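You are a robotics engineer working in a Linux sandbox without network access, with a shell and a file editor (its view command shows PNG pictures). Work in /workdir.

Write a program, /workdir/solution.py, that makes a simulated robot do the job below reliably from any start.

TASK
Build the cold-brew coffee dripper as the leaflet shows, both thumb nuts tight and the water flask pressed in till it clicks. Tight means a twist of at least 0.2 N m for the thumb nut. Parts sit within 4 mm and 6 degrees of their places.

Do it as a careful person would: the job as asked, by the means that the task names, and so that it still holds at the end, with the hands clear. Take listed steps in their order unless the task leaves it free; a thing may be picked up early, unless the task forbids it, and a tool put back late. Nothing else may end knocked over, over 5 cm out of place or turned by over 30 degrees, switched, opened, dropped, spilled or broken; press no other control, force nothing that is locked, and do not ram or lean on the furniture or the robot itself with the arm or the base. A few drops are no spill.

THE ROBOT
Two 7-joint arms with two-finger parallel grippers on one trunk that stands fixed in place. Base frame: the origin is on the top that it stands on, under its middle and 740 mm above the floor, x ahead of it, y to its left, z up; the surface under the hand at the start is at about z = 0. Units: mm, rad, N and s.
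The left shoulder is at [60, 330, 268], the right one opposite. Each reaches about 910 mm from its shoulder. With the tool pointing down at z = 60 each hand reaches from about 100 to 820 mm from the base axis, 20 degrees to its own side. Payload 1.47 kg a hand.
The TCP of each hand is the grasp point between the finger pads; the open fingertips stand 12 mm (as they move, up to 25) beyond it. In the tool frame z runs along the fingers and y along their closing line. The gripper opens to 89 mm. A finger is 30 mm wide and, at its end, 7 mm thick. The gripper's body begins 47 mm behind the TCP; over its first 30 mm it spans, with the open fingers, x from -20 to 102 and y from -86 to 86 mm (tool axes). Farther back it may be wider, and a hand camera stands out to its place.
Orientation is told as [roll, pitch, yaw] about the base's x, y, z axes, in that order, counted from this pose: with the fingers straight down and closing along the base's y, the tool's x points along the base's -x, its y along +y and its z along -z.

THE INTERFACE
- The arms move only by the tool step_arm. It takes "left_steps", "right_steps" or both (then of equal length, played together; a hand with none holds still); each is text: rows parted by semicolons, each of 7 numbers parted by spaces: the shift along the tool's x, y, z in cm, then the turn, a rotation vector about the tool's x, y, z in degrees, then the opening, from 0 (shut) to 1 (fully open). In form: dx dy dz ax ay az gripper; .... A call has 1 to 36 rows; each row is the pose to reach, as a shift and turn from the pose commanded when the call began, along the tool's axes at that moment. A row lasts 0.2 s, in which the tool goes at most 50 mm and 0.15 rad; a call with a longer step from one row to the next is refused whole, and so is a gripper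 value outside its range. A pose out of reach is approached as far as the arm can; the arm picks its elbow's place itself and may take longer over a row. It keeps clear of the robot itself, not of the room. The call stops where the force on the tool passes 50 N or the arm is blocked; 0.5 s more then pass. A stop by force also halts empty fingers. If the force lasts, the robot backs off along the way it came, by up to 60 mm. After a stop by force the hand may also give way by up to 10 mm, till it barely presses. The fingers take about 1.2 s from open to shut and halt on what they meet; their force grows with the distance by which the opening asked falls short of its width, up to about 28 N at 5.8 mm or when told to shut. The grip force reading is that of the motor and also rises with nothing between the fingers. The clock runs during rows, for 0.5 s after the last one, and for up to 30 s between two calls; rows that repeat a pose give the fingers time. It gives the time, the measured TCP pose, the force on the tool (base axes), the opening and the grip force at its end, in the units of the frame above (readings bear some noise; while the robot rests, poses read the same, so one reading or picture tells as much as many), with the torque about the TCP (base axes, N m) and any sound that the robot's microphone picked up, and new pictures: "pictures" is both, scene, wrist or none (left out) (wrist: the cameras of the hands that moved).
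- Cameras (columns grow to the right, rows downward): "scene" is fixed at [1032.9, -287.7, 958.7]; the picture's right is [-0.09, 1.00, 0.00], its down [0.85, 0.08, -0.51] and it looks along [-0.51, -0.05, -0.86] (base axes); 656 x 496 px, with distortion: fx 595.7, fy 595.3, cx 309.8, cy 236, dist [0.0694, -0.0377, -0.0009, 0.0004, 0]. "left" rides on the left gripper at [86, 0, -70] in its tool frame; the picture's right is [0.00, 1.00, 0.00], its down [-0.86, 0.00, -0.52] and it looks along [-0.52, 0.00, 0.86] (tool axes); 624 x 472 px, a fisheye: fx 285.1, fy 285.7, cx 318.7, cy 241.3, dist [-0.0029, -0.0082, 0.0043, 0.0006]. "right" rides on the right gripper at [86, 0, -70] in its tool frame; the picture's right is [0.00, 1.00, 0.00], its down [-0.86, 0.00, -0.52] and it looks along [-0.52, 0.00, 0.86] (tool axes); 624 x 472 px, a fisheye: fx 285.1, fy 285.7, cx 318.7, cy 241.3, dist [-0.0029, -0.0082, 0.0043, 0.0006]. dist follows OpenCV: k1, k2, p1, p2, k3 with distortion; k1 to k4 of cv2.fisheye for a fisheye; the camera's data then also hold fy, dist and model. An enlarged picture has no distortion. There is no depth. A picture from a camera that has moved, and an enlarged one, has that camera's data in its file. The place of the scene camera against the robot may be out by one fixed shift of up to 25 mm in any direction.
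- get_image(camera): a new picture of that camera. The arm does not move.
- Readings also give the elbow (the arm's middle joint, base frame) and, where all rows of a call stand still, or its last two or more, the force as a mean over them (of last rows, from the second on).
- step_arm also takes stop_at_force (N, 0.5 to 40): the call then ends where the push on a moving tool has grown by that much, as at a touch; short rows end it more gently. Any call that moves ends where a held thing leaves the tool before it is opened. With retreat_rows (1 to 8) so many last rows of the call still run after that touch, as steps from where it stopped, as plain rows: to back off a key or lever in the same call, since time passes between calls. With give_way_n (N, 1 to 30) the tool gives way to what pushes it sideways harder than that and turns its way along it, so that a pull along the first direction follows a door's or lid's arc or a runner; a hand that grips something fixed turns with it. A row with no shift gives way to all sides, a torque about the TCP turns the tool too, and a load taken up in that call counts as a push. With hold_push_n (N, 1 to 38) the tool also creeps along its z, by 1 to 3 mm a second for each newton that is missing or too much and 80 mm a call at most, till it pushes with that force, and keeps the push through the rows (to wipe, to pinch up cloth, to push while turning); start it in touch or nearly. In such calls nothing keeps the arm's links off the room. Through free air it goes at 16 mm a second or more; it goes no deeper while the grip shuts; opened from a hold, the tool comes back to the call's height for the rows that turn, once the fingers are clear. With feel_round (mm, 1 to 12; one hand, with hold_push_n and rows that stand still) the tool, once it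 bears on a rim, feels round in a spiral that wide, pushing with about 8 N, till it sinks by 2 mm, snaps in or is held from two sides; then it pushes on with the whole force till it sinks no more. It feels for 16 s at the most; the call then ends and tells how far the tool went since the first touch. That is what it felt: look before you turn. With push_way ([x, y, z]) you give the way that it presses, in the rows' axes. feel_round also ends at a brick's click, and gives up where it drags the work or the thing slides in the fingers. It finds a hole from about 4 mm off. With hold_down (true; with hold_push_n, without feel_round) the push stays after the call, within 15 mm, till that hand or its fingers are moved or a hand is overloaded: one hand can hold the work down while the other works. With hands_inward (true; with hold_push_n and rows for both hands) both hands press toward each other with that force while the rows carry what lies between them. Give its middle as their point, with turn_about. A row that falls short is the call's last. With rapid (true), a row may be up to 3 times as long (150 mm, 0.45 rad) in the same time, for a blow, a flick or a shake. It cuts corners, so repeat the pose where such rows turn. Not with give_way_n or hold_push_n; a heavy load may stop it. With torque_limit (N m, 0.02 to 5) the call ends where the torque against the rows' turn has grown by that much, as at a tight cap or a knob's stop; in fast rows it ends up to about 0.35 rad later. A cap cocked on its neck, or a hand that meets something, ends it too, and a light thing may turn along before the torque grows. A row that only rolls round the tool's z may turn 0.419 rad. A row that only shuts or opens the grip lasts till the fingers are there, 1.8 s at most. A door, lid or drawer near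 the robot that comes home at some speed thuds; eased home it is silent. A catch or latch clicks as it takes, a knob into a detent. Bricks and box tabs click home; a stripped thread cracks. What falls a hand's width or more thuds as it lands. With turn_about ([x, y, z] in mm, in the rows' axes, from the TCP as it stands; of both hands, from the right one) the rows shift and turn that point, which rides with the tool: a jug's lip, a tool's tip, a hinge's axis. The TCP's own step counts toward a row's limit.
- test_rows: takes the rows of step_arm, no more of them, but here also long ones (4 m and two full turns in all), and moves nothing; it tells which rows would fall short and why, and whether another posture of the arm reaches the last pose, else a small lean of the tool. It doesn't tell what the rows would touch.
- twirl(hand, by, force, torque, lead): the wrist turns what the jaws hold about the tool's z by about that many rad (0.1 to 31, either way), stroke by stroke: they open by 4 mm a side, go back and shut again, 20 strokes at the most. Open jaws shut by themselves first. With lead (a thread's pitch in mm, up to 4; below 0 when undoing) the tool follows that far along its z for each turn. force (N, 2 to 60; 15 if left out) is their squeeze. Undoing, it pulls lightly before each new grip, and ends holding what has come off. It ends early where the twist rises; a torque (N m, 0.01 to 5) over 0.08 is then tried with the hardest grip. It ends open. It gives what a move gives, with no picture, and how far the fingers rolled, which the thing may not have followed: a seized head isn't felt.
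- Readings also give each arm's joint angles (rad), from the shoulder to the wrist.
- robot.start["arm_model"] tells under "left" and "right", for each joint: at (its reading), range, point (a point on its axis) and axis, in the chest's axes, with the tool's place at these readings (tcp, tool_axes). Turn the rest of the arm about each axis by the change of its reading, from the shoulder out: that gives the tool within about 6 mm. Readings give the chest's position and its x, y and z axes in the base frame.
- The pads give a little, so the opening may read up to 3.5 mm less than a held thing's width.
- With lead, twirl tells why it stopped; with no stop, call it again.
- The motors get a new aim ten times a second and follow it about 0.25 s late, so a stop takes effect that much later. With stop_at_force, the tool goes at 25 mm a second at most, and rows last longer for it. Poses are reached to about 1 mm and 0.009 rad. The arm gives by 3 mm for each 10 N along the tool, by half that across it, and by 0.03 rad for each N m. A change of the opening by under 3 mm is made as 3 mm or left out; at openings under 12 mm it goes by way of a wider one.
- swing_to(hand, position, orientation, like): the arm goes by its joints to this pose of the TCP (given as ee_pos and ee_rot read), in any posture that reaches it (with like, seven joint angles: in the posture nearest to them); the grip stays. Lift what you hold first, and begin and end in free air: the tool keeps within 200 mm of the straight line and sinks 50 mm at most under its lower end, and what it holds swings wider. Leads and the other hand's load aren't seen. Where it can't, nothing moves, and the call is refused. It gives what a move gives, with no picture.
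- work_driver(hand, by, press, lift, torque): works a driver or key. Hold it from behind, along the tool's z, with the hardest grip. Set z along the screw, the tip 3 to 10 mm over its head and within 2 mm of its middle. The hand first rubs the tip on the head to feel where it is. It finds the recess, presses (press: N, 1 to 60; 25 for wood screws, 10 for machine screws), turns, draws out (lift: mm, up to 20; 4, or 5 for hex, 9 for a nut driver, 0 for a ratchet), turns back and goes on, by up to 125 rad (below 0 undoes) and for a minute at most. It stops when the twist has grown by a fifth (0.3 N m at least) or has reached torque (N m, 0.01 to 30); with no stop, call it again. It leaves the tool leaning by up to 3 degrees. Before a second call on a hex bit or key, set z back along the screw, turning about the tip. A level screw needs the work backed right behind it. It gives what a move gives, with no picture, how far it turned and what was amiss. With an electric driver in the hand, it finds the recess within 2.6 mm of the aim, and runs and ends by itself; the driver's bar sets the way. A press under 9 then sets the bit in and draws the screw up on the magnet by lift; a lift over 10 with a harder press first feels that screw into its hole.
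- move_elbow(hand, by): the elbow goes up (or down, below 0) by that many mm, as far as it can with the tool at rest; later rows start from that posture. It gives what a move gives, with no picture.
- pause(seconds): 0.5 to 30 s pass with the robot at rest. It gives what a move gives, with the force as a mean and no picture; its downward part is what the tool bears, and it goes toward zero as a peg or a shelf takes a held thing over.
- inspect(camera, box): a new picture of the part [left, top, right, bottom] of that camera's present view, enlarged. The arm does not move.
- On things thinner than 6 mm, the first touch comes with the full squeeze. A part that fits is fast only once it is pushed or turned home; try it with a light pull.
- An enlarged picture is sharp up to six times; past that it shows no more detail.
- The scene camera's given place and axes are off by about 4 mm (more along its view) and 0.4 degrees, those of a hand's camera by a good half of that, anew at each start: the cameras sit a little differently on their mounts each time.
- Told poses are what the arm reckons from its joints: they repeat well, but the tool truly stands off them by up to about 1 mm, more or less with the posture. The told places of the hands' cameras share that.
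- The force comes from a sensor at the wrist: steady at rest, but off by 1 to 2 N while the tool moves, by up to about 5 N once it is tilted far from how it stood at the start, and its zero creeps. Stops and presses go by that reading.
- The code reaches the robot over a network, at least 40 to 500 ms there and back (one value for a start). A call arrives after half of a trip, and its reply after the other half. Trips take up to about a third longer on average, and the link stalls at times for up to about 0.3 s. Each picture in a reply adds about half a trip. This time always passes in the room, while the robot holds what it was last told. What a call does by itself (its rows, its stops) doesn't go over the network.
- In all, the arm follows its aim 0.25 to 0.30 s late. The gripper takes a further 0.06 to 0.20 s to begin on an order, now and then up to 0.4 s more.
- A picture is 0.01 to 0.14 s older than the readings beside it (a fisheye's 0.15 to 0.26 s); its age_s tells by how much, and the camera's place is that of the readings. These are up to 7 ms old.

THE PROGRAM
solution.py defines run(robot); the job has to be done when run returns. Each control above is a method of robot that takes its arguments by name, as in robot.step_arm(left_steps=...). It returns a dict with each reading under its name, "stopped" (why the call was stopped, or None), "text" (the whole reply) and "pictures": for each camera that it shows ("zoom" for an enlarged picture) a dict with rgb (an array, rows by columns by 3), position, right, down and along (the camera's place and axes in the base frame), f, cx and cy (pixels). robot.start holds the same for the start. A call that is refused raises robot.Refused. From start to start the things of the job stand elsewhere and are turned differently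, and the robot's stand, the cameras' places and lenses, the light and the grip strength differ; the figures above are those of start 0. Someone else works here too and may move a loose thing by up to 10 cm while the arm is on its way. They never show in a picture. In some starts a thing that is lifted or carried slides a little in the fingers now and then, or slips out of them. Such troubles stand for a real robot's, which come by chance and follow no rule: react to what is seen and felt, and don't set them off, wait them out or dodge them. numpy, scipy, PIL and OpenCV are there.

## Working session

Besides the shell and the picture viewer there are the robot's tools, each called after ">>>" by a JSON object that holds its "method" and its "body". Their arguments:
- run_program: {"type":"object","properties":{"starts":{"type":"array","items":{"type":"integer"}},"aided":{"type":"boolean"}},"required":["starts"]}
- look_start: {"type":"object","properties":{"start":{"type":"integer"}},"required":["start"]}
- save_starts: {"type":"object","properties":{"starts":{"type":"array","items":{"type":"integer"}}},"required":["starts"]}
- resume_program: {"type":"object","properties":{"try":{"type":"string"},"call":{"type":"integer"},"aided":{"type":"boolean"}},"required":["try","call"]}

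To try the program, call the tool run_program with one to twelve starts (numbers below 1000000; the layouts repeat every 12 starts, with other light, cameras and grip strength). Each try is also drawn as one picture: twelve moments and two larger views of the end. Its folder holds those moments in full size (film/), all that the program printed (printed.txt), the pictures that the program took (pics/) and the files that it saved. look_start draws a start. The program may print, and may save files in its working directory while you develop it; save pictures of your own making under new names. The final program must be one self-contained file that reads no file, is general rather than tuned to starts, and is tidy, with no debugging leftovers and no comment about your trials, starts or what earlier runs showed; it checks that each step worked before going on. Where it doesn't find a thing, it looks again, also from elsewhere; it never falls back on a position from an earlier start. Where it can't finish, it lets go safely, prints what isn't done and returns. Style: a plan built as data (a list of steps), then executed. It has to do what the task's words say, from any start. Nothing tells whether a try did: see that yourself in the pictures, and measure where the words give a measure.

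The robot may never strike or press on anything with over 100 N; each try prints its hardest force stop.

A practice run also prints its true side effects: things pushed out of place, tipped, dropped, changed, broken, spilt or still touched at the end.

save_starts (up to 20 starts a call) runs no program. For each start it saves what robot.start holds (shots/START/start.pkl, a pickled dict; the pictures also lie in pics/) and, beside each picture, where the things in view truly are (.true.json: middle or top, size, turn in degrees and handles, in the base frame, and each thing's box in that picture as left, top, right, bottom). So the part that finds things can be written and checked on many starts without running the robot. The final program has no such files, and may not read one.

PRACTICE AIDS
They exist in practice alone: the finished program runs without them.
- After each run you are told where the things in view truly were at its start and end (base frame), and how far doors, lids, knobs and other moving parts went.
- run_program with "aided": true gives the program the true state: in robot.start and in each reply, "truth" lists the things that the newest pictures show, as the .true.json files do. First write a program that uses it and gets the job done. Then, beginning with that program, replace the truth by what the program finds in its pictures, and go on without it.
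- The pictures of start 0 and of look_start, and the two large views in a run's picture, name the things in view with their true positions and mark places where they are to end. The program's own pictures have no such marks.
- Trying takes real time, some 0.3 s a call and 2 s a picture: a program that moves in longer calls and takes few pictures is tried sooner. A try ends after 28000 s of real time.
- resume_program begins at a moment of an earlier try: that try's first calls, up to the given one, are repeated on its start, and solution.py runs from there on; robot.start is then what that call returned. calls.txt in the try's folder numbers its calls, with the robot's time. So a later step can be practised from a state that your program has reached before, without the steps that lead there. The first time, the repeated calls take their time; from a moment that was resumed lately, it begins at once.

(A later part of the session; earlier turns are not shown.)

```bash
cd /workdir && cat src/70_scout.py
```

```text
# ---------------------------------------------------------------- looking

SURE = 0.5          # share of a part's edges that agree where it truly is
CERTAIN = 0.65      # share that another thing doesn't reach
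LIKELY = 0.33       # merit of a match that is worth a closer look
PLAYS = (1.2, 3, 7, 3, 3, 7, 7)                 # how far (mm) a thing is taken to be off, fit after fit
TIPS = (0, 0.3, -0.3, 0.6, -0.6, 0.9, -0.9)     # how far (rad) a part is taken to have tipped between the pads


def with_axis_across(grip, kind):
    """A grip as flat pads leave it: the part's axis midway between them, a flat side on each."""
    middle = Z * np.mean(kind.grip[:2])
    axes = turn_onto(grip[:3, 2], unit(grip[:3, 2] * [1, 0, 1])) @ grip[:3, :3]
    if kind.folds == 4:
        axes = axes @ spin(2, -wrap(4 * np.arctan2(axes[1, 0], axes[1, 1])) / 4)
    return frame(to_world(grip, middle) * [1, 0, 1] - axes @ middle, axes)


def grip_belief(arm, play, tip):
    """Where a held part may be, if it has tipped (rad) about the closing line and can have slid by play (mm)."""
    kind, closing = arm.held.kind, unit(arm.grip[1, :3] * [1, 1, 0])
    pivot = frame(Z * np.mean(kind.grip[:2]), np.array([np.cross(closing, Z), closing, Z]).T)
    return Belief(arm.held.pose @ pivot @ frame(axes=spin(1, tip)) @ inverse(pivot), (play, 0.5, play),
                  (0.012, play / 30, play / 30 if kind.folds == 2 else 0.012), pivot)


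def loose_belief(kind, pose, play, rise):
    """Where a part at rest may be, if it can be off by play sideways and by rise upwards (mm)."""
    return Belief(pose, (play, play, rise), (rise / 30, rise / 30, play / 30), frame(kind.shape.middle, pose[:3, :3].T))


def flat_belief(pose, play):
    return Belief(pose, (play, play, 1), (0.003, 0.003, play / 150))


def yaw_of(direction):
    return np.arctan2(direction[1], direction[0])


def levelled(pose):
    return frame(pose[:3, 3], spin(2, yaw_of(pose[:3, 0])))


def leaning_through(pose, hole, clearance=1.0):
    """A post's pose, leant no more than it takes for the post to pass through a hole."""
    hole = to_local(pose, hole)
    excess = max(0, 1 - clearance / (np.hypot(*hole[:2]) + 1e-9))
    return pose @ frame(axes=turn_onto(Z, hole * [excess, excess, 1]))


def around(body, margin):
    """Points that enclose a body with a margin."""
    skin = body.shape.skin(body.shape.reach / 8)
    return to_world(body.pose, skin + margin * unit(skin - body.shape.middle))


class Scout:
    """Keeps track of things that are near where they are thought to be."""

    def __init__(self, rig):
        self.rig, self.planner, self.bodies, self.one = rig, rig.planner, rig.planner.bodies, rig.planner.one

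    def dripper(self):
        return [body for body in self.bodies if body.home is not None]

    def blinds(self, *ignored):
        return as_blinds([body for body in self.bodies if body not in ignored and body.kind not in (TABLE, BOARD)])

    def aim(self, arm, point, distance, rise, bearing, ignored=()):
        """Aims an empty hand's camera at a point, from a direction in degrees; tells whether it could."""
        self.rig.withdraw(arm, FULL_GAP)
        joints = self.planner.vantage(arm, point, distance, np.radians(rise), np.radians(bearing), ignored)
        if joints is None:
            return False
        try:
            self.rig.swing(arm, joints)
        except NoWay:
            return False
        return True

    def lookout(self, point, distance, rise, bearing, ignored=()):
        """Aims the camera of whichever empty hand can at a point; gives that arm, or None."""
        for arm in self.rig.arms.values():
            if arm.held or not arm.calibrated and self.planner.vantage(
                    arm, point, distance, np.radians(rise), np.radians(bearing), ignored) is None:
                continue
            self.prepare(arm)
            if self.aim(arm, point, distance, rise, bearing, ignored):
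                return arm
        return None

    def calibrate(self, arm, play):
        """Finds how a hand's camera truly sits, from views of the plinth, which may be off by play (mm)."""
        plinth, views = self.one(PLINTH), []
        for rise, bearing in ((80, 180), (55, 225), (55, 135), (55, 45), (55, -45)):
            if self.aim(arm, plinth.middle, max(290, self.height() + 120), rise, bearing, self.dripper()):
                views.append(self.rig.close_up(arm.side, around(plinth, play)))
        belief, correction = flat_belief(plinth.pose, play), Belief(np.eye(4), 3, 0.007)
        agreement = fit([(plinth.shape, belief)], views, self.blinds(plinth), (2 * play, 7, 5, 3, 2, 1.2, 0.8, 0.6),
                        [0.3] * len(views), correction)
        LOG.keep([(plinth.shape, belief)], play); LOG.fit(views, agreement); LOG.say("cal", correction.departure, belief.pose[:3, 3])  #DEV
        if agreement < CERTAIN:
            raise Astray(plinth, "isn't where it seemed")
        self.rig.corrections[arm.side] = self.rig.corrections[arm.side] @ correction.pose
        self.move_dripper(belief.pose)
        arm.calibrated = True

    def tune(self, camera, views):
        """Takes the tone of the board as a camera's grey."""
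        grid = list(itertools.product(range(-360, 361, 15), range(-160, 161, 15), [BOARD_TOP]))
        points = to_world(self.one(BOARD).pose, grid)
        samples = [view.sample(tones(view, 0.8), view.project(points[view.shows(points)])) for view in views]
        self.rig.greys[camera] = np.median(np.vstack(samples), 0)
        for view in views:
            view.grey = self.rig.greys[camera]
        colour_map.cache_clear()

    def prepare(self, arm):
        if not arm.calibrated:
            self.calibrate(arm, 2)
            self.tune(arm.side, [self.rig.picture(arm.side)])

    def height(self):
        return max(to_world(part.pose, part.shape.corners)[:, 2].max() for part in self.dripper())

    def move_dripper(self, pose):
        for part in self.dripper():
            part.pose = levelled(pose) @ part.home

    def measure(self, body, views, poses, plays):
        """How well a part agrees with the views, and where, when it is fitted from the best of some first poses."""
        finds = []
        for k, start in enumerate(poses):
            def items(play):
                return [(body.shape, loose_belief(body.kind, start, play, play if len(views) > 1 else 0.8))]

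            agreement, (pose,) = best_fit(items, views, self.blinds(body), (3,) if k else plays)
            doubt = unrest(body.kind, pose, self.planner.things(body)) * (len(views) > 1) + 0.03 * bool(k)
            finds.append((agreement / body.kind.clarity - doubt, pose))
            LOG.hush = True  #DEV
        LOG.hush = False; len(poses) > 1 and LOG.say("   alikes", np.array([m for m, p in finds]))  #DEV
        return max(finds, key=merit_of)

    def track(self, view, body):
        """Measures a part that isn't held; tells whether it was seen."""
        poses = [body.pose, *(look_alikes(POST, body.pose) if body.kind is POST else ())]
        merit, pose = self.measure(body, [view], poses, PLAYS)
        if merit > SURE:
            body.pose = pose
        return merit > SURE

    def track_held(self, view, arm):
        """Measures how a part lies in the hand; tells whether it was seen."""
        body, finds = arm.held, []
        for tip in TIPS:
            agreement, (pose,) = best_fit(lambda play: [(body.shape, grip_belief(arm, play, tip))], [view],
                                          self.blinds(body), (3, 7) if tip else (0.3, *PLAYS, 12, 12, 12))
            finds.append((agreement / body.kind.clarity - 0.08 * bool(tip), pose))
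            if finds[-1][0] > 0.75:
                break
        merit, pose = max(finds, key=merit_of)
        if merit > SURE:
            arm.hold(body, pose)
        return merit > SURE

    def track_dripper(self, views, near, plays=PLAYS):
        """Measures the dripper near a point: it may sway as a whole, and each part in its play."""
        parts = self.dripper()

        def items(play):
            motion = Belief(np.eye(4), play, play / 250, frame(near))
            return [(part.shape, Belief(part.pose, *(np.multiply(own, min(1, play)) for own in part.kind.play),
                                        rides_on=motion)) for part in parts]

        agreement, poses = best_fit(items, views, self.blinds(*parts), plays)
        if agreement > SURE:
            for part, pose in zip(parts, poses):
                part.pose = pose
            for post, shelf in itertools.product(parts, parts):
                if post.kind is POST and shelf.kind is NARROW_SHELF:
                    post.pose = leaning_through(post.pose, to_world(shelf.pose, post.home[:3, 3] * X))
        return agreement > SURE

    def close_views(self, body):
        """Enlarged views of a part from unlike sides."""
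        middle, views = body.middle, []
        facing = np.degrees(yaw_of(SHOULDER["right"] - middle))
        for rise, bearing in ((50, 55), (50, -55), (50, 180), (85, 0)):
            arm = self.lookout(middle, 170 + body.shape.reach, rise, facing + bearing, [body])
            if arm:
                views.append(self.rig.close_up(arm.side, around(body, 18)))
                if angle_between(views[0].eye - middle, views[-1].eye - middle) > 0.6:
                    break
        return views

    def examine(self, body):
        """Looks closely whether a loose part is about where it seems, and puts its pose right; gives the views."""
        for _ in range(2):
            views, middle = self.close_views(body), body.middle
            merit, pose = self.measure(body, views, [body.pose, *look_alikes(body.kind, body.pose)], (3,))
            if merit < 0.82:
                other = recognise(body.kind, views, middle, [known for known in self.bodies if known is not body])[1]
                if other is not None:
                    merit, pose = max((merit, pose), self.measure(body, views, [other], (3,)), key=merit_of)
            if merit > SURE:
                body.pose = pose
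            if np.linalg.norm(body.middle - middle) < 15:
                break
        return views if merit > CERTAIN else []


class Searcher(Scout):
    """Finds things whose place isn't known."""

    def find_plinth(self, views, known, spots):
        poll = Poll(views, self.one(BOARD).pose, (480, 280), [], heights=(25, 45))
        merit, pose = max([(0, None), *(recognise(PLINTH, views, spot, known)
                                        for spot in [*spots, *poll.spots(PLINTH, known, 3)])], key=merit_of)
        LOG.say("plinth", merit, pose)  #DEV
        return pose if merit > SURE else None

    def overview(self):
        """Finds the board, the leaflet and the plinth from high above."""
        for control in (self.rig.withdraw, self.rig.park):
            for side in SIDES[::-1]:
                control(self.rig.arms[side])
        arm, scene, fresh = self.rig.arms["right"], self.rig.picture("scene"), []
        for reach, bearings in ((420, (-45, 5, 55)), (620, (65, 25, -15))):
            fresh += [self.rig.picture(arm.side) for bearing in bearings
                      if self.aim(arm, SHOULDER[arm.side] * [1, 1, 0] + reach * heading(np.radians(bearing)),
                                  520, 75, bearing + 180)]
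            LOG.views("over", [scene, *fresh])  #DEV
            poll = Poll([scene, *fresh], frame((400, 0, 0)), (600, 950), [], 12, np.arange(BOARD_TOP, 300, 36))
            self.bodies[1:] = [Body(BOARD, poll.sheet(BOARD)[1])]
            self.tune("scene", [scene])
            self.tune(arm.side, fresh)
            merit, pose = poll.sheet(LEAFLET)
            self.bodies.append(Body(LEAFLET, pose))
            LOG.say("sheets", merit, *[(b.kind.name, b.pose[:3, 3], round(np.degrees(yaw_of(b.pose[:3, 0])))) for b in self.bodies[1:]])  #DEV
            pose = self.find_plinth(fresh, self.bodies, [])
            if merit > 0.4 and pose is not None:
                self.bodies.append(Body(PLINTH, pose, np.eye(4)))
                return
        raise Setback("the board, the plinth and the leaflet weren't all found")

    def tour(self, stations, distance=320):
        """Wide views of (point, rise, bearing) stations."""
        arms = (self.lookout(point, distance, rise, bearing, self.bodies) for point, rise, bearing in stations)
        return [self.rig.picture(arm.side) for arm in arms if arm]

    def rounds(self):
        """Stations from which the whole board shows, and others that show it and the table round it differently."""
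        board = self.one(BOARD).pose
        yaw = np.degrees(yaw_of(board[:3, 0]))
        return [[(to_world(board, (u, v, 20)), rise, yaw + bearing) for v, rise, bearing in sides for u in spots]
                for spots, sides in (((-280, -90, 100, 290), ((-70, 80, 90), (70, 55, -90), (0, 55, 90))),
                                     ((-330, -110, 110, 330), ((-170, 60, 0), (170, 60, 180), (0, 45, 45))),
                                     ((-420, -140, 140, 420), ((-230, 80, -90), (230, 80, 90), (0, 70, -135))))]

    def settle_board(self, views):
        """Puts the board, the table and the leaflet right, and adds the board's fixtures."""
        for body in (self.one(BOARD), self.one(LEAFLET)):
            belief = flat_belief(body.pose, 15)
            fit([(body.shape, belief)], views, self.blinds(body), (30, 20, 12, 8, 5, 3))
            LOG.say(body.kind.name, belief.pose[:3, 3], np.degrees(np.arctan2(belief.pose[1, 0], belief.pose[0, 0])))  #DEV
            body.pose = levelled(belief.pose)
        pose = self.one(TABLE).pose = self.one(BOARD).pose
        pose[2, 3] = self.one(PLINTH).pose[2, 3] - BOARD_TOP
        self.bodies.append(Body(FIXTURES, max(
            (pose, pose @ frame(axes=spin(2, np.pi))),
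            key=lambda pose: fit([(FIXTURES.shape, flat_belief(pose, 1))], views, self.blinds(), (3, 2, 1.5)))))

    def confirm(self, kind, poses):
        """Adds a part at the first of the poses where a close look shows one; tells whether it did."""
        for pose in poses:
            body, found = Body(kind, pose), False
            self.bodies.append(body)
            try:
                found = self.examine(body)
            finally:
                if not found:
                    self.bodies.remove(body)
            if found:
                return True
        return False

    def gather(self, kinds, views, poll, doubt=0):
        """Adds the parts of these kinds that show in the views; gives the kinds that don't.

        With more doubt, more and poorer matches are looked at.
        """
        LOG.views("tour", views)  #DEV
        missing = []
        for kind in kinds:
            finds = []
            for spot in poll.spots(kind, self.bodies, 5 + 2 * doubt):
                finds.append(recognise(kind, views, spot, self.bodies))
                if finds[-1][0] > 0.9 * kind.clarity:
                    break
            finds.sort(key=merit_of, reverse=True)
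            LOG.say("gather", kind.name, *[(round(m, 2), Body(kind, p).middle.round()) for m, p in finds if p is not None])  #DEV
            if not self.confirm(kind, [pose for merit, pose in finds[:3 + doubt] if merit > LIKELY / (1 + doubt)]):
                missing.append(kind)
        return missing

    def search(self, kinds, views):
        """Tours the table round after round till parts of all these kinds are found."""
        for doubt, stations in enumerate(self.rounds()):
            views = views + self.tour(stations)
            if not any(body.kind is FIXTURES for body in self.bodies):
                self.settle_board(views)
            poll = Poll(views, self.one(BOARD).pose, (560, 380), [self.one(LEAFLET)])
            kinds = self.gather(kinds, views, poll, doubt)
            if not kinds:
                return
        raise Setback("can't find the " + ", the ".join(kind.name for kind in kinds))

    def survey(self, kinds):
        """Finds all that stands on the table."""
        self.bodies[:] = [Body(TABLE, frame())]
        with self.planner.shunning(HAZE, frame()):
            self.overview()
        self.planner.shunned[1:] = [Body(BEYOND, self.one(BOARD).pose)]
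        with self.planner.shunning(CROWD, self.one(BOARD).pose):
            self.calibrate(self.rig.arms["right"], 6)
            self.search(kinds, [])

    def seek(self, kind, poses, near):
        """Finds a part that has gone astray: at one of some poses, else near a point, else anywhere."""
        with self.planner.shunning(CROWD, self.one(BOARD).pose):
            if not self.confirm(kind, poses):
                views = self.tour([(near * [1, 1, 0] + 20 * Z, 55, bearing) for bearing in (45, 135, 225, 315)])
                poll = Poll(views, frame(near * [1, 1, 0]), (150, 150), [self.one(LEAFLET)],
                            heights=np.arange(10, self.height() + 50, 16))
                if self.gather([kind], views, poll):
                    self.search([kind], views)

    def seek_dripper(self):
        """Finds the dripper again, which may have been moved."""
        plinth, height = self.one(PLINTH), self.height()
        with self.planner.shunning(HAZE, frame(Z * (height - HAZE.shape.box[1, 2]))):
            views = self.tour([(plinth.middle, 60, bearing) for bearing in (45, 135, 225, 315)], height + 220)
        pose = self.find_plinth(views, [body for body in self.bodies if body.home is None], [plinth.middle])
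        if pose is None:
            raise Setback("can't find the plinth")
        self.move_dripper(pose @ frame(axes=spin(2, np.pi * (pose[:3, 0] @ plinth.pose[:3, 0] < 0))))
        self.calibrate(next(arm for arm in self.rig.arms.values() if not arm.held), 4)
```

```bash
cd /workdir && sed -n 195,240p runs/029_start85/log.txt | cut -c1-220; echo ......; sed -n 232,275p runs/029_start89/log.txt | cut -c1-220
```

```text
   [233] t433 swing_to r {} -> [362.2, -260.4, 229.5] F[-0.2, 0.3, -0.8] g58.0  
  fit#43 track_held carafe | 0.74 p1.2 [-1.1 -0.4  0.5] [0.6 0.2 0. ]
  fit#44 track_dripper plinth | 0.89 p1.2 [-0.4 -0.  -0.3] [ 0.1 -0.1  0. ]
   miss [  -1.23   -1.26 -121.83] h 140.83 turn 0.51
   [236] t441 step_arm r {'right_steps': 25, 'stop_at_force': 5} -> [360.8, -262.3, 107.5] F[-0.4, 0.2, -0.4] g58.0  
  fit#45 track_held carafe | 0.78 p0.3 [-0.1  0.1 -0.1] [0.  0.1 0. ]
  fit#46 track_dripper plinth | 0.94 p0.5 [-0.   0.2  0.1] [-0.1  0.1 -0. ]
   miss [ 0.14  0.69 -9.77] h 18.77 turn 0.61
   [239] t444 step_arm r {'right_steps': 2, 'stop_at_force': 5} -> [361.0, -261.4, 98.4] F[-0.2, 0.0, -0.6] g58.0  
  fit#47 track_held carafe | 0.75 p0.3 [ 0.1  0.4 -0.4] [-0.2  1.  -0. ]
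  fit#48 track_dripper plinth | 0.93 p0.2 [ 0.2 -0.1  0.3] [-0.  0.  0.]
   miss [-0.53 -0.38 -2.1 ] h 9.10 turn 1.47
   [242] t448 step_arm r {'right_steps': 1, 'stop_at_force': 5} -> [361.4, -261.4, 95.6] F[-0.5, 0.0, -0.6] g58.0  
   [243] t450 step_arm r {'right_steps': 14, 'stop_at_force': 5} -> [361.8, -261.2, 90.5] F[-0.8, 0.2, 0.8] g58.0 stopped in row 9 (right hand): the force on the tool changed by as much as was asked 
   stop at 1.14 [-0.8  0.2  0.8]
   [244] t460 step_arm r {'right_steps': 2, 'hold_push_n': 10, 'feel_round': 3} -> [356.1, -263.1, 87.8] F[0.2, -0.4, 0.7] g58.0 stopped in row 2 (right hand): it sank and bears again, or is held from two sides ['the rig
   [245] t462 step_arm r {'right_steps': 6, 'stop_at_force': 5} -> [356.3, -263.1, 87.7] F[-0.5, 0.0, 0.7] g58.0 stopped in row 5 (right hand): the force on the tool changed by as much as was asked 
  fit#49 track_held carafe | 0.84 p3 [-5.3  0.7  3.3] [0.9 1.8 0. ]
   TIPPED
   [248] t466 step_arm r {'right_steps': 7, 'stop_at_force': 25} -> [355.9, -263.2, 119.9] F[-0.3, 0.0, -0.9] g58.0  
   [249] t467 swing_to r {} -> [385.8, -236.4, 161.4] F[-0.4, 0.3, -0.1] g58.0  
   [250] t468 swing_to r {} -> [357.8, -264.3, 226.2] F[-0.2, 0.0, -0.5] g58.0  
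  fit#50 track_held carafe | 0.80 p0.3 [-0.  -0.4 -0.3] [-0.4 -0.4 -0. ]
  fit#51 track_dripper plinth | 0.88 p1.2 [-0.2 -0.3 -0.5] [ 0.1 -0.1  0. ]
   miss [   0.54   -0.46 -121.3 ] h 140.30 turn 0.66
   [253] t475 step_arm r {'right_steps': 25, 'stop_at_force': 5} -> [358.4, -264.6, 104.9] F[-0.3, 0.0, -0.4] g58.0  
  fit#52 track_held carafe | 0.79 p0.3 [-0.1 -0.1 -0.6] [-0.2 -0.8 -0. ]
  fit#53 track_dripper plinth | 0.93 p0.5 [0.3 0.4 0.4] [-0.1  0.1 -0. ]
   miss [ 0.26  0.13 -9.37] h 18.37 turn 1.36
   [256] t478 step_arm r {'right_steps': 2, 'stop_at_force': 5} -> [358.1, -264.7, 95.2] F[-0.1, -0.1, -0.7] g58.0  
  fit#54 track_held carafe | 0.86 p1.2 [ 1.   0.5 -0. ] [ 0.8 -3.3  0. ]
  fit#55 track_dripper plinth | 0.94 p0.2 [-0.1  0.1  0.1] [-0.  0. -0.]
   miss [ 0.78  2.35 -1.4 ] h 8.40 turn 3.25
   [259] t481 step_arm r {'right_steps': 1, 'stop_at_force': 5} -> [357.6, -263.6, 94.5] F[0.1, -0.1, -0.7] g58.0  
   [260] t483 step_arm r {'right_steps': 15, 'stop_at_force': 5} -> [357.8, -264.0, 89.9] F[-0.6, 0.1, 1.1] g58.0 stopped in row 9 (right hand): the force on the tool changed by as much as was asked 
   stop at 2.57 [-0.6  0.1  1.1]
   [261] t500 step_arm r {'right_steps': 2, 'hold_push_n': 10, 'feel_round': 3} -> [356.7, -263.4, 87.3] F[-1.0, -4.6, 7.7] g58.0  ['the right tool went since the first touch: [-1.3, 0.2, -2.2]']
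   [262] t502 step_arm r {'right_steps': 7, 'stop_at_force': 5} -> [356.8, -263.4, 87.3] F[0.0, -2.5, 1.6] g58.0 stopped in row 4 (right hand): the force on the tool changed by as much as was asked 
  fit#56 track_held carafe | 0.82 p3 [0.1 0.2 1.8] [ 0.9 -3.2  0. ]
   stop at 1.90 [ 0.9 -4.3  1.9]
   [265] t505 step_arm r {'right_steps': 1} -> [356.8, -263.1, 87.4] F[0.0, 0.1, 0.0] g83.9  
   [266] t508 step_arm r {'right_steps': 6, 'stop_at_force': 8} -> [385.5, -232.6, 131.7] F[-0.3, 0.1, 0.5] g83.9  
  fit#57 track_dripper plinth | 0.90 p1.2 [ 0.4 -0.3  0.1] [-0.   0.   0.1]
  fit#58 track carafe | 0.75 p3 [ 0.3 -0.8  1.4] [ 4.2 -1.4  0.5]
   seated? [0.19 1.09 3.09] 0.70
   [269] t512 step_arm r {'right_steps': 1, 'stop_at_force': 20} -> [387.2, -230.2, 140.7] F[-0.5, 0.2, 0.2] g83.9  
......
  fit#48 track_held carafe | 0.59 p0.3 [-0.1 -0.3 -0.2] [-0.1  0.3 -0. ]
  fit#49 track_dripper plinth | 0.83 p1.2 [ 0.4 -0.   0.2] [-0.  0.  0.]
   miss [  0.42  -0.53 -31.19] h 50.19 turn 0.35
   [275] t597 step_arm r {'right_steps': 7, 'stop_at_force': 5} -> [364.0, -258.3, 104.9] F[0.0, -0.4, -0.1] g56.0  
  fit#50 track_held carafe | 0.63 p0.3 [-0.1  0.2  0.3] [-0.   0.1 -0. ]
  fit#51 track_dripper plinth | 0.78 p0.5 [ 0.1 -0.   0. ] [-0.  0. -0.]
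   miss [ -0.04  -0.33 -10.19] h 19.19 turn 0.48
   [278] t601 step_arm r {'right_steps': 3, 'stop_at_force': 5} -> [364.5, -258.2, 94.4] F[0.0, -0.3, -0.1] g56.0  
  fit#52 track_held carafe | 0.59 p0.3 [-0.1  0.  -0.3] [-0.3  0.1  0. ]
  fit#53 track_dripper plinth | 0.78 p0.2 [0.2 0.2 0.1] [-0.  0. -0.]
   miss [-0.27 -0.26 -1.18] h 8.18 turn 0.65
   [281] t605 step_arm r {'right_steps': 1, 'stop_at_force': 5} -> [364.5, -258.0, 93.2] F[0.0, -0.2, -0.2] g56.0  
   [282] t608 step_arm r {'right_steps': 14, 'stop_at_force': 5} -> [364.4, -258.9, 88.7] F[0.1, -0.1, 0.9] g56.0 stopped in row 9 (right hand): the force on the tool changed by as much as was asked 
   stop at 2.45 [ 0.1 -0.1  0.9]
   [283] t625 step_arm r {'right_steps': 2, 'hold_push_n': 10, 'feel_round': 3} -> [361.9, -260.1, 86.5] F[0.5, -1.2, 6.9] g55.2  ['the right tool went since the first touch: [-2.8, -1.3, -2.1]']
   [284] t627 step_arm r {'right_steps': 8, 'stop_at_force': 5} -> [362.0, -259.7, 86.3] F[-0.3, -0.5, 1.9] g55.2 stopped in row 5 (right hand): the force on the tool changed by as much as was asked 
  fit#54 track_held carafe | 0.71 p1.2 [-0.4  0.1 -1.1] [ 0.3 -5.8 -0. ]
   TIPPED
   [287] t632 step_arm r {'right_steps': 7, 'stop_at_force': 25} -> [362.1, -260.1, 120.5] F[0.1, -0.3, -0.5] g55.2  
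   [288] t633 swing_to r {} -> [362.9, -258.8, 138.9] F[0.1, -0.4, -0.4] g55.2  
  fit#55 track_held carafe | 0.64 p1.2 [-1.2  0.2  0.9] [ 0.5  3.  -0. ]
  fit#56 track_dripper plinth | 0.84 p1.2 [-0.4  0.  -0.1] [ 0.1 -0.1  0. ]
   miss [ -2.72  -1.88 -31.93] h 50.93 turn 3.03
   [291] t638 step_arm r {'right_steps': 7, 'stop_at_force': 5} -> [362.4, -259.1, 106.0] F[0.0, -0.2, -0.3] g55.2  
  fit#57 track_held carafe | 0.66 p0.3 [-0.1  0.3  0.1] [-0.1  0.5  0. ]
  fit#58 track_dripper plinth | 0.81 p0.5 [ 0.2 -0.2 -0.1] [-0.1  0.  -0. ]
   miss [ -0.37  -0.79 -10.37] h 19.37 turn 0.54
   [294] t643 step_arm r {'right_steps': 3, 'stop_at_force': 5} -> [361.5, -260.1, 95.8] F[0.2, -0.3, -0.1] g55.2  
  fit#59 track_held carafe | 0.61 p3 [-1.7  0.  -1.9] [ 0.  -1.4 -0. ]
  fit#60 track_dripper plinth | 0.79 p0.2 [0.1 0.2 0.1] [-0.  0. -0.]
   miss [-0.3  -0.31 -0.19] h 7.19 turn 0.89
   [297] t647 step_arm r {'right_steps': 1, 'stop_at_force': 5} -> [361.6, -261.0, 95.9] F[0.1, -0.3, -0.3] g55.2  
   [298] t650 step_arm r {'right_steps': 14, 'stop_at_force': 5} -> [361.0, -261.2, 88.5] F[0.2, -0.5, 1.2] g55.2 stopped in row 12 (right hand): the force on the tool changed by as much as was asked 
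   stop at -0.44 [ 0.2 -0.5  1.2]
   [299] t652 step_arm r {'right_steps': 1} -> [361.0, -261.2, 88.5] F[0.2, -0.3, 0.6] g83.6  
   [300] t655 step_arm r {'right_steps': 6, 'stop_at_force': 8} -> [394.0, -228.1, 125.7] F[0.1, -0.3, 0.5] g83.6  
  fit#61 track_dripper plinth | 0.92 p1.2 [ 0.2 -0.4  0.4] [ 0.   0.  -0.1]
  fit#62 track carafe | 0.71 p1.2 [-0.4 -0.9  1.5] [-0.  -0.9  0. ]
   seated? [ 0.12 -1.05  0.63] 0.80
   [303] t658 step_arm r {'right_steps': 1} -> [394.0, -228.0, 125.8] F[0.1, -0.3, 0.6] g88.8  
   [304] t661 swing_to r {} -> [389.9, -309.2, 463.0] F[0.2, -0.1, 0.2] g88.8  
   [305] t663 swing_to r {} -> [325.5, -334.2, 263.9] F[0.2, 0.2, 0.3] g88.8  
   [308] t669 swing_to r {} -> [353.9, -307.2, 306.2] F[0.5, -0.1, 0.1] g88.8  
   [309] t672 swing_to r {} -> [366.6, -263.6, 295.9] F[0.5, -0.1, 0.0] g88.8  
```

```bash
cd /workdir && cat src/50_planning.py
```

```text
# ---------------------------------------------------------------- planning of motions

ROOMY = 20.0        # clearance (mm) at which a hand may swing
SNUG = 1.5          # least clearance of a hand on a straight way
PAD_SPOTS = [(0, 0), (6, 0), (-6, 0), (11.5, 0), (-11.5, 0), (0, 6), (0, 13), (0, 21)]     # aside, and from the tip
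ROBOT = [Body(MAST, frame()), *(Body(STAND, frame(SHOULDER[side] * [1, 1, 0])) for side in SIDES)]
BERTHS = [Body(BERTH, stand.pose) for stand in ROBOT[1:]]


def hand_gaps(poses, gap, bodies, stride=1):
    """Clearance of the hand at each tool pose; a stride makes it rough and quick. A berth needs less margin."""
    model = hand(gap)
    points = carried(poses, model.points[::stride])
    return np.min(np.minimum(gaps(points, bodies) - model.radii[::stride], 4 * gaps(points, BERTHS)), -1)


def load_gaps(poses, kind, grip, bodies):
    """Clearance of a held part at each tool pose."""
    return gaps(carried(np.asarray(poses) @ grip, kind.shape.skin(9)), bodies).min(-1)


def ball_gaps(middles, radii, others, other_radii):
    squares = (np.sum(middles ** 2, -1)[..., :, None] + np.sum(others ** 2, -1)[..., None, :]
               - 2 * middles @ others.swapaxes(-1, -2))
    return np.min(np.sqrt(np.abs(squares)) - radii[:, None] - other_radii, (-1, -2))


def whole_arm(side, joints):
    """Middles and radii of balls that fill an arm with its hand."""
    balls = np.concatenate([arm_balls(side, joints), carried(tool_pose(side, joints), HAND_BALLS)], -2)
    return balls, np.concatenate([BALL_RADII, HAND_BALL_RADII])


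@dataclass
class Visit:
    """How a hand comes to a part at rest and leaves it: empty along its own axis, laden upwards."""
    side: str
    pose: np.ndarray            # the tool at the part
    grip: np.ndarray            # the part in the tool frame
    opening: float
    backs: np.ndarray           # the tool along the empty way
    lifts: np.ndarray           # the tool along the laden way
    back_joints: np.ndarray
    lift_joints: np.ndarray
    cost: float


@dataclass(eq=False)
class Seat:
    """Where a part is to rest, and how far above that it enters what guides it."""
    pose: np.ndarray
    entry: float = 0.0
    cost: float = 0.0


def closes_freely(kind, tool):
    """Whether a hand, with the tool at a pose in a part's frame, meets that with the faces of its pads alone."""
    return (kind.shape.distance(to_world(tool, hand(kind.grip[2]).coarse)).min() > 7
            and kind.shape.distance(to_world(tool, hand(kind.grip[2] + 6).fine)).min() > 2.3)


@functools.cache
def grips(kind):
    """Ways to hold a part, as (cost, whether the tool is on its axis, the tool in its frame), the best first."""
    low, high, width = kind.grip
    heights, step = np.arange(low + 0.25, high, 0.5), (high - low) ** 1.3 / 22
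    found = []
    for lean in np.radians(kind.leans):
        axes, options = spin(1, lean) @ POINTING_DOWN, []
        for (aside, depth), height in itertools.product(PAD_SPOTS, np.arange(low - 6, high + 6, step)):
            tool = frame(Z * height - axes @ [aside, 0, fingertip(width) - depth], axes)
            x, _, z = to_local(tool, heights[:, None] * Z).T - np.array([[0], [0], [fingertip(width)]])
            pressed = (np.abs(x) < PAD_HALF_WIDTH - 2.5) & (z < -0.5) & (z > 2 - PAD_LENGTH)
            length, axial = pressed.sum() * 0.5, lean == aside == 0
            end_on = kind.clarity < 1 and angle_between(to_world(tool, HAND_CAMERA) - kind.shape.middle, Z) < 0.45
            if length >= 3 + (high - low) / 6 and (axial or kind.folds != 2):
                options.append((1.8 * max(0, 1 - length / min(27, high - low - 2)) + 0.04 * abs(x[pressed].mean())
                                + 0.03 * max(0, 5 + z[pressed].mean()) + 0.004 * (high - heights[pressed].mean())
                                - 0.003 * z[pressed].mean() + 0.5 * np.arcsin(np.sin(lean)) ** 2 + 0.6 * (lean > 0)
                                + 2 * end_on, axial, tool))
        kept = []
        for cost, axial, tool in sorted(options, key=lambda option: option[0]):
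            if all(np.linalg.norm(tool - other) > 0.9 * step for _, _, other in kept) and closes_freely(kind, tool):
                kept.append((cost, axial, tool))
        found += kept
    return sorted(found, key=lambda grip: grip[0])


def turns_about_axis(kind, free):
    """Turns of a hand about a part's axis; free says whether the pads may take another spot of the part."""
    if kind.folds == 2 and free:
        angles = np.radians([side + skew for side in (0, 180) for skew in (0, -20, 20, -30, 30, -38, 38)])
    else:
        angles = np.linspace(0, 2 * np.pi, kind.folds or 24, endpoint=False)
    return np.array([frame(axes=spin(2, angle)) for angle in angles])


class Planner:
    """Finds ways for the arms among the bodies of the room."""

    def __init__(self, bodies, arms):
        self.bodies, self.arms = bodies, arms
        self.random = np.random.default_rng(0)
        self.remembered = {}
        self.barred = []                        # (side, tool pose) that is not to be tried again
        self.shunned = [Body(FENCE, frame())]   # room in which something may stand

    def one(self, kind):
        return next(body for body in self.bodies if body.kind is kind)

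    def things(self, *ignored):
        held = [arm.held for arm in self.arms.values()]
        return [body for body in self.bodies + ROBOT if body not in ignored and body not in held]

    def obstacles(self, *ignored):
        return self.things(*ignored) + self.shunned

    @contextlib.contextmanager
    def shunning(self, kind, pose):
        self.shunned.append(Body(kind, pose))
        try:
            yield
        finally:
            self.shunned.pop()

    @contextlib.contextmanager
    def venturing(self, side, pose):
        """Bars a tool pose if what is tried for it fails."""
        self.barred.append((side, pose))
        yield
        self.barred[:] = [entry for entry in self.barred if entry[1] is not pose]

    def arm_gaps(self, side, joints, parked=True):
        """Clearance of an arm's links from the room, from the other arm (parked or as it is) and from itself."""
        balls, radii = whole_arm(side, joints)
        idle = self.arms[OTHER[side]]
        things = [body for body in self.obstacles() if body not in ROBOT]
        count = len(BALL_RADII)
        return np.min([
            np.min(gaps(balls[..., :count, :], things, 135) - BALL_RADII - BALL_BULGES, -1),
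            np.min(gaps(balls[..., FOREARM_BALLS:count, :], ROBOT, 75) - BALL_RADII[FOREARM_BALLS:], -1) - 8,
            ball_gaps(balls, radii, *whole_arm(idle.side, idle.rest if parked else idle.joints)) - 45,
            ball_gaps(balls[..., WRIST_BALLS:, :], radii[WRIST_BALLS:],
                      balls[..., :FOREARM_BALLS, :], radii[:FOREARM_BALLS]) - 8,
            ball_gaps(balls[..., count:, :], radii[count:],
                      balls[..., FOREARM_BALLS:WRIST_BALLS, :], radii[FOREARM_BALLS:WRIST_BALLS])], 0)

    def efforts(self, side, pose):
        """The postures that reach a pose, and what each costs."""
        options = postures(side, pose)
        costs = 0.4 * strain(side, options) + np.abs(options - self.arms[side].joints) @ JOINT_LEVERS / 3500
        return options[costs < 4.5], costs[costs < 4.5]

    def least_efforts(self, side, poses):
        """About the least that reaching each pose costs."""
        least = []
        for pose, key in zip(poses, np.round(poses * [9, 9, 9, 0.04]).astype(int)):
            key = side, key.tobytes(), self.arms[side].joints.tobytes()
            if key not in self.remembered:
                self.remembered[key] = self.efforts(side, pose)[1].min(initial=99) if pose[2, 2] < 0.3 else 99
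            least.append(self.remembered[key])
        return np.array(least)

    def good_postures(self, side, pose, count=3):
        """A few unlike postures that reach a pose with the links clear, as (cost, joints)."""
        options, costs = self.efforts(side, pose)
        if not len(options) or any(side == other and np.all(np.array(apart(pose, barred)) < (25, 0.2))
                                   for other, barred in self.barred):
            return []
        room = self.arm_gaps(side, options)
        costs = np.where(room > 0, costs + 0.02 * np.maximum(0, 25 - room), np.inf)
        chosen = []
        while len(chosen) < count and np.isfinite(costs.min()):
            best = np.argmin(costs)
            chosen.append((costs[best], options[best]))
            costs[np.abs(options - options[best]).max(1) < 0.5] = np.inf
        return chosen

    def visit(self, side, body, seat, tool, budget):
        """The visit of a hand, at tool in the part's frame, to a part in its seat; None if there is none in budget."""
        kind, pose, grip = body.kind, seat.pose @ tool, inverse(tool)
        width, others = kind.grip[2], self.obstacles(body)
        shut = hand_gaps(pose, width, others)
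        if shut < SNUG:
            return None
        openings = np.minimum(width + np.array([26, 16, 9, 5]), FULL_GAP)
        room = np.array([hand_gaps(pose, opening, others) for opening in openings])
        costs = tightness(np.minimum(room, shut)) + [0, 0.1, 0.4, 1.2]
        opening, cost = openings[np.argmin(costs)], costs.min() + seat.cost
        options = self.good_postures(side, pose) if cost < budget else []
        if not options or cost + options[0][0] > budget:
            return None

        backs = np.array([shifted(pose, -pose[:3, 2] * way) for way in np.arange(10, 181, 10)])
        room = hand_gaps(backs, opening, others)
        own = hand_gaps(backs, opening, [Body(kind, seat.pose)])
        backs = way_out(backs, np.minimum(room, own + 1), np.minimum(room, own), 5)
        if backs is None:
            return None
        for slant in (0, 1):
            rises = np.arange(10, seat.entry + 141, 10)
            lifts = np.array([shifted(pose, Z * rise - slant * max(0, rise - seat.entry - 20) * pose[:3, 2])
                              for rise in rises])
            room, load = hand_gaps(lifts, width, others), load_gaps(lifts, kind, grip, others)
            guided = rises < seat.entry + 8
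            lifts = way_out(lifts, np.where(guided, room, np.minimum(room, load + 2)), np.minimum(room, load),
                            int(seat.entry + 45) // 10)
            if lifts is None:
                continue
            for effort, joints in options:
                ways = [follow(side, joints, [*way[2::3], way[-1]]) for way in (backs, lifts)]
                if cost + effort < budget and all(way is not None and self.arm_gaps(side, way).min() > 0
                                                  and joint_room(way).min() > 0.12 for way in ways):
                    return Visit(side, pose, grip, opening, backs, lifts, ways[0][-1], ways[1][-1],
                                 cost + effort + 0.3 * slant)
        return None

    def prospects(self, side, body, seats, tools, budget):
        """The pairs of a seat and a pose of the tool on a part that may be within budget, as (least cost, pair)."""
        pairs = list(itertools.product(seats, tools))
        poses = (np.array([seat.pose for seat in seats])[:, None] @ tools).reshape(-1, 4, 4)
        least = self.least_efforts(side, poses) + np.repeat([seat.cost for seat in seats], len(tools))
        cheap = np.flatnonzero(least < budget)
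        if len(cheap):
            least[cheap] += tightness(hand_gaps(poses[cheap], body.kind.grip[2], self.obstacles(body), 7))
        return [(least[k], pairs[k]) for k in np.argsort(least) if least[k] < budget]

    def best_visit(self, side, body, prospects, budget):
        best = None
        for least, (seat, tool) in prospects:
            visit = self.visit(side, body, seat, tool, budget) if least < budget else None
            if visit:
                best, budget = visit, visit.cost - 0.15
        return best

    def placing(self, side, body, seats, grip, budget=9.0):
        """The best way to set a part down that is held with this grip."""
        tools = turns_about_axis(body.kind, False) @ inverse(grip)
        return self.best_visit(side, body, self.prospects(side, body, seats, tools, budget), budget)

    def transfers(self, body, seats, axial, entry, budget):
        """Better and better ways to take a part up, out of a guide as deep as entry, to set it in one of the seats."""
        for (cost, on_axis, tool), side in itertools.product(grips(body.kind), SIDES):
            tools, spent = turns_about_axis(body.kind, True) @ tool, cost + self.arms[side].reluctance
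            for choice in tools[:, None] if body.kind.folds == 2 else [tools]:
                if (axial and not on_axis) or spent > budget - 0.4 or not closes_freely(body.kind, choice[0]):
                    continue
                picks = self.prospects(side, body, [Seat(body.pose, entry)], choice, budget - spent)
                places = picks and self.prospects(side, body, seats, turns_about_axis(body.kind, False) @ choice[0],
                                                  budget - spent - picks[0][0])
                place = places and self.best_visit(side, body, places, budget - spent - picks[0][0])
                pick = place and self.best_visit(side, body, picks, budget - spent - place.cost)
                if pick:
                    budget = spent + pick.cost + place.cost - 0.2
                    yield pick

    def transfer(self, body, seats, axial=False, entry=0.0):
        self.remembered = {}
        return [None, *self.transfers(body, seats, axial, entry, 8)][-1] if seats else None

    def leads_on(self, body, seat, goals, axial):
        """Whether a part could be taken from a seat to one of the goals."""
        pose, body.pose = body.pose, seat.pose
        try:
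            return any(self.transfers(body, goals, axial, 0, 7))
        finally:
            body.pose = pose

    def resting_places(self, body, lying):
        """Seats on free spots of the board: for a part that stands as it will in the dripper, or for one that lies."""
        grid = itertools.product(range(-300, 301, 20), range(-110, 111, 20), [BOARD_TOP])
        spots = to_world(self.one(BOARD).pose, list(grid))
        standing = [other for other in self.obstacles(body) if other.kind not in (BOARD, TABLE)]
        room = np.min([gaps(spots + Z * z, standing, 110) for z in (5, 60, 130)], 0)
        merits = room - np.abs(np.linalg.norm(spots - SHOULDER["right"] * [1, 1, 0], axis=1) - 450) / 8
        seats = []
        for _ in range(3):
            spot = spots[np.argmax(merits)]
            merits[np.linalg.norm(spots - spot, axis=1) < 120] = -np.inf
            for yaw in np.arange(0, 2 * np.pi, np.pi / 2 if lying or body.kind.folds else 7):
                axes = spin(2, yaw) @ spin(1, np.pi / 2 * lying)
                lowest = ((body.shape.corners - body.shape.middle) @ axes[2]).min()
                seats.append(Seat(frame(spot - axes @ body.shape.middle + (2 * lying - lowest) * Z, axes)))
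        return seats

    def swing_gaps(self, arm, joints):
        """Clearance of an arm, its hand and its load in each posture."""
        poses, others = tool_pose(arm.side, joints), self.obstacles()
        room = hand_gaps(poses, arm.gap, others, 3) - 1
        if arm.held:
            room = np.minimum(room, load_gaps(poses, arm.held.kind, arm.grip, others))
        return np.minimum(room, self.arm_gaps(arm.side, joints, False) + ROOMY - 2)

    def retreat(self, arm, gap):
        """The tool poses along the roomiest straight way on which a hand gets room to swing, and to open to a gap."""
        others, back, ways = self.obstacles(), -arm.pose[:3, 2], []
        for direction in (Z, unit(Z + back), back):
            poses = np.array([shifted(arm.pose, direction * way) for way in np.arange(0, 201, 10)])
            room = np.minimum(hand_gaps(poses, arm.gap, others), np.maximum(hand_gaps(poses, gap, others), 0))
            if arm.held:
                room = np.minimum(room, load_gaps(poses, arm.held.kind, arm.grip, others))
            room = np.minimum(room, ROOMY)
            while len(poses) > 1 and follow(arm.side, arm.joints, poses) is None:
                poses, room = poses[:-2], room[:-2]
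            count = np.argmax(room) + 1
            ways.append((10 * room.max() + 5 * np.minimum(room[:count], 0).sum() + np.sum(room[:count] - ROOMY) / 20,
                         poses[1:count]))
        return max(ways, key=lambda way: way[0])[1]

    def overhang(self, arm, joints):
        """How far beyond the edge of the board a hand holds its load in each posture."""
        if not arm.held:
            return np.zeros(len(joints))
        middles = carried(tool_pose(arm.side, joints) @ arm.grip, arm.held.shape.middle[None])[:, 0]
        return np.max(np.abs(to_local(self.one(BOARD).pose, middles)[:, :2]) - BOARD.shape.box[1, :2], 1)

    def can_swing(self, arm, start, end, margin, overhang):
        """Whether the way is clear by a margin, but for its very ends, when all joints turn evenly along it."""
        path = np.linspace(start, end, int(np.abs(end - start) @ JOINT_LEVERS / (margin + 5)) + 3)
        if self.overhang(arm, path).max() > overhang:
            return False
        room = self.swing_gaps(arm, path)
        eased = margin / 7 * np.arange(len(path)) - 3
        return np.all(room > np.minimum(np.minimum(room[0] + eased, room[-1] + eased[::-1]), margin))

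    def waypoints(self, arm, goal):
        """Batches of postures through which a way to a goal may lead, the likeliest first."""
        for spread in (0, 0.05, 0.25, 0.25, 0.5, 0.5, 0.8, 0.8):
            shares = np.tile([0, 1, 0.5], 12 if spread else 3)[:, None] * np.ones(7)
            if spread:
                shares[::2] = self.random.integers(2, size=shares[::2].shape)
            raised = np.repeat(np.resize([0.18, 0.4, 0.7], len(shares) // 3), 3)[:, None] * RAISE
            yield arm.joints + shares * (goal - arm.joints) + raised + self.random.normal(0, spread, shares.shape)
            if not spread:
                yield np.reshape([*escapes(arm.side, arm.joints), *escapes(arm.side, goal)], (-1, 7))

    def route(self, arm, goal, direct, margin, leeway=10.0):
        """Postures through which the arm can swing to the goal, or None; a load stays over the board if it can."""
        nodes = [arm.joints, goal]
        overhang = self.overhang(arm, nodes).max(initial=-25) + leeway
        blocked, free = set() if direct else {(0, 1)}, set()
        for extra in self.waypoints(arm, goal):
            extra = extra[(joint_room(extra).min(1) > 0.2) & (strain(arm.side, extra) < 9)]
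            if len(extra):
                clear = (self.swing_gaps(arm, extra) > margin + 3) & (self.overhang(arm, extra) < overhang)
                nodes += list(extra[clear])
            lengths = np.abs(np.array(nodes)[:, None] - nodes) @ JOINT_LEVERS + 150
            for _ in range(40):
                for pair in blocked:
                    lengths[pair] = np.inf
                before = csgraph.dijkstra(lengths, indices=0, return_predecessors=True)[1]
                if before[1] < 0:
                    break
                path = [1]
                while path[0]:
                    path.insert(0, before[path[0]])
                for a, b in zip(path, path[1:]):
                    if (a, b) not in free and not self.can_swing(arm, nodes[a], nodes[b], margin, overhang):
                        blocked.add((a, b))
                        break
                    free.add((a, b))
                else:
                    return [nodes[k] for k in path[1:]]
        arm.held and LOG.say("OVERHANG", leeway, arm.held.kind.name)  #DEV
        return self.route(arm, goal, direct, margin, np.inf) if arm.held and leeway < np.inf else None

    def vantage(self, arm, point, distance, rise, bearing, ignored=()):
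        """The posture from which the hand's camera sees a point as nearly as it can from the wished direction."""
        options = []
        for farther, steeper, aside, roll in itertools.product((0, 50, 110), (0, 0.25, -0.25),
                                                               np.radians(range(-180, 180, 30)), (0, -0.8, 0.8)):
            toward = heading(bearing + aside, min(rise + steeper, 1.5))
            options.append((farther / 110 + 2.5 * angle_between(toward, heading(bearing, rise)) + 0.5 * abs(roll),
                            point + (distance + farther) * toward,
                            spin(2, bearing + aside + np.pi) @ spin(1, min(rise + steeper, 1.5) - np.pi / 2)
                            @ spin(2, roll) @ spin(1, GAZE) @ POINTING_DOWN))
        best, budget = None, np.inf
        for cost, eye, axes in sorted(options, key=lambda option: option[0]):
            if cost > budget:
                break
            pose = frame(eye - axes @ arm.mount[:3, 3], axes)
            if (hand_gaps(pose, arm.gap, self.obstacles()) < ROOMY + 3
                    or gaps(np.linspace(eye, point, 40)[:-3], self.things(*ignored)).min() < 0):
                continue
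            for effort, joints in self.good_postures(arm.side, pose, 1):
                if cost + effort < budget:
                    best, budget = joints, cost + effort
        return best


def escapes(side, joints):
    """Postures on straight ways up and back from a posture."""
    pose = tool_pose(side, joints)
    for direction in (Z, -pose[:3, 2], unit(Z - pose[:3, 2])):
        path = [joints]
        for way in range(50, 301, 50):
            path = follow(side, path[-1], [shifted(pose, way * direction)])
            if path is None:
                break
            yield path[-1]


def legs(arm, start, end, bend):
    """Postures on an even turn of the joints, so close that the tool goes nearly straight from each to the next.

    With a load, it also turns nearly evenly; bend is the share of the usual tolerance that is allowed.
    """
    path = np.linspace(start, end, 9)
    poses = tool_pose(arm.side, path)
    distance, angle = np.max([apart(pose, blend(poses[0], poses[-1], k / 8)) for k, pose in enumerate(poses)], 0)
    sink = poses[[0, -1], 2, 3].min() - poses[:, 2, 3].min()
    if max(distance / 170, sink / 35, angle / 0.05 if arm.held else 0) < bend:
        return [end]
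    return legs(arm, start, path[4], bend) + legs(arm, path[4], end, bend)


def tightness(room):
    return np.where(room < SNUG, np.inf, 0.02 * np.maximum(0, 15 - room) + 0.25 * np.maximum(0, 4.5 - room))


def way_out(poses, passing, ending, least):
    """The first poses of a straight way: at least so many, none too tight, and up to one that has room to swing."""
    blocked = np.flatnonzero(passing < SNUG)
    ending = np.minimum(ending, ROOMY)[:blocked[0] if len(blocked) else None]
    if len(ending) <= least or ending[least:].max() < 9:
        return None
    return poses[:least + np.argmax(ending[least:]) + 1]
```

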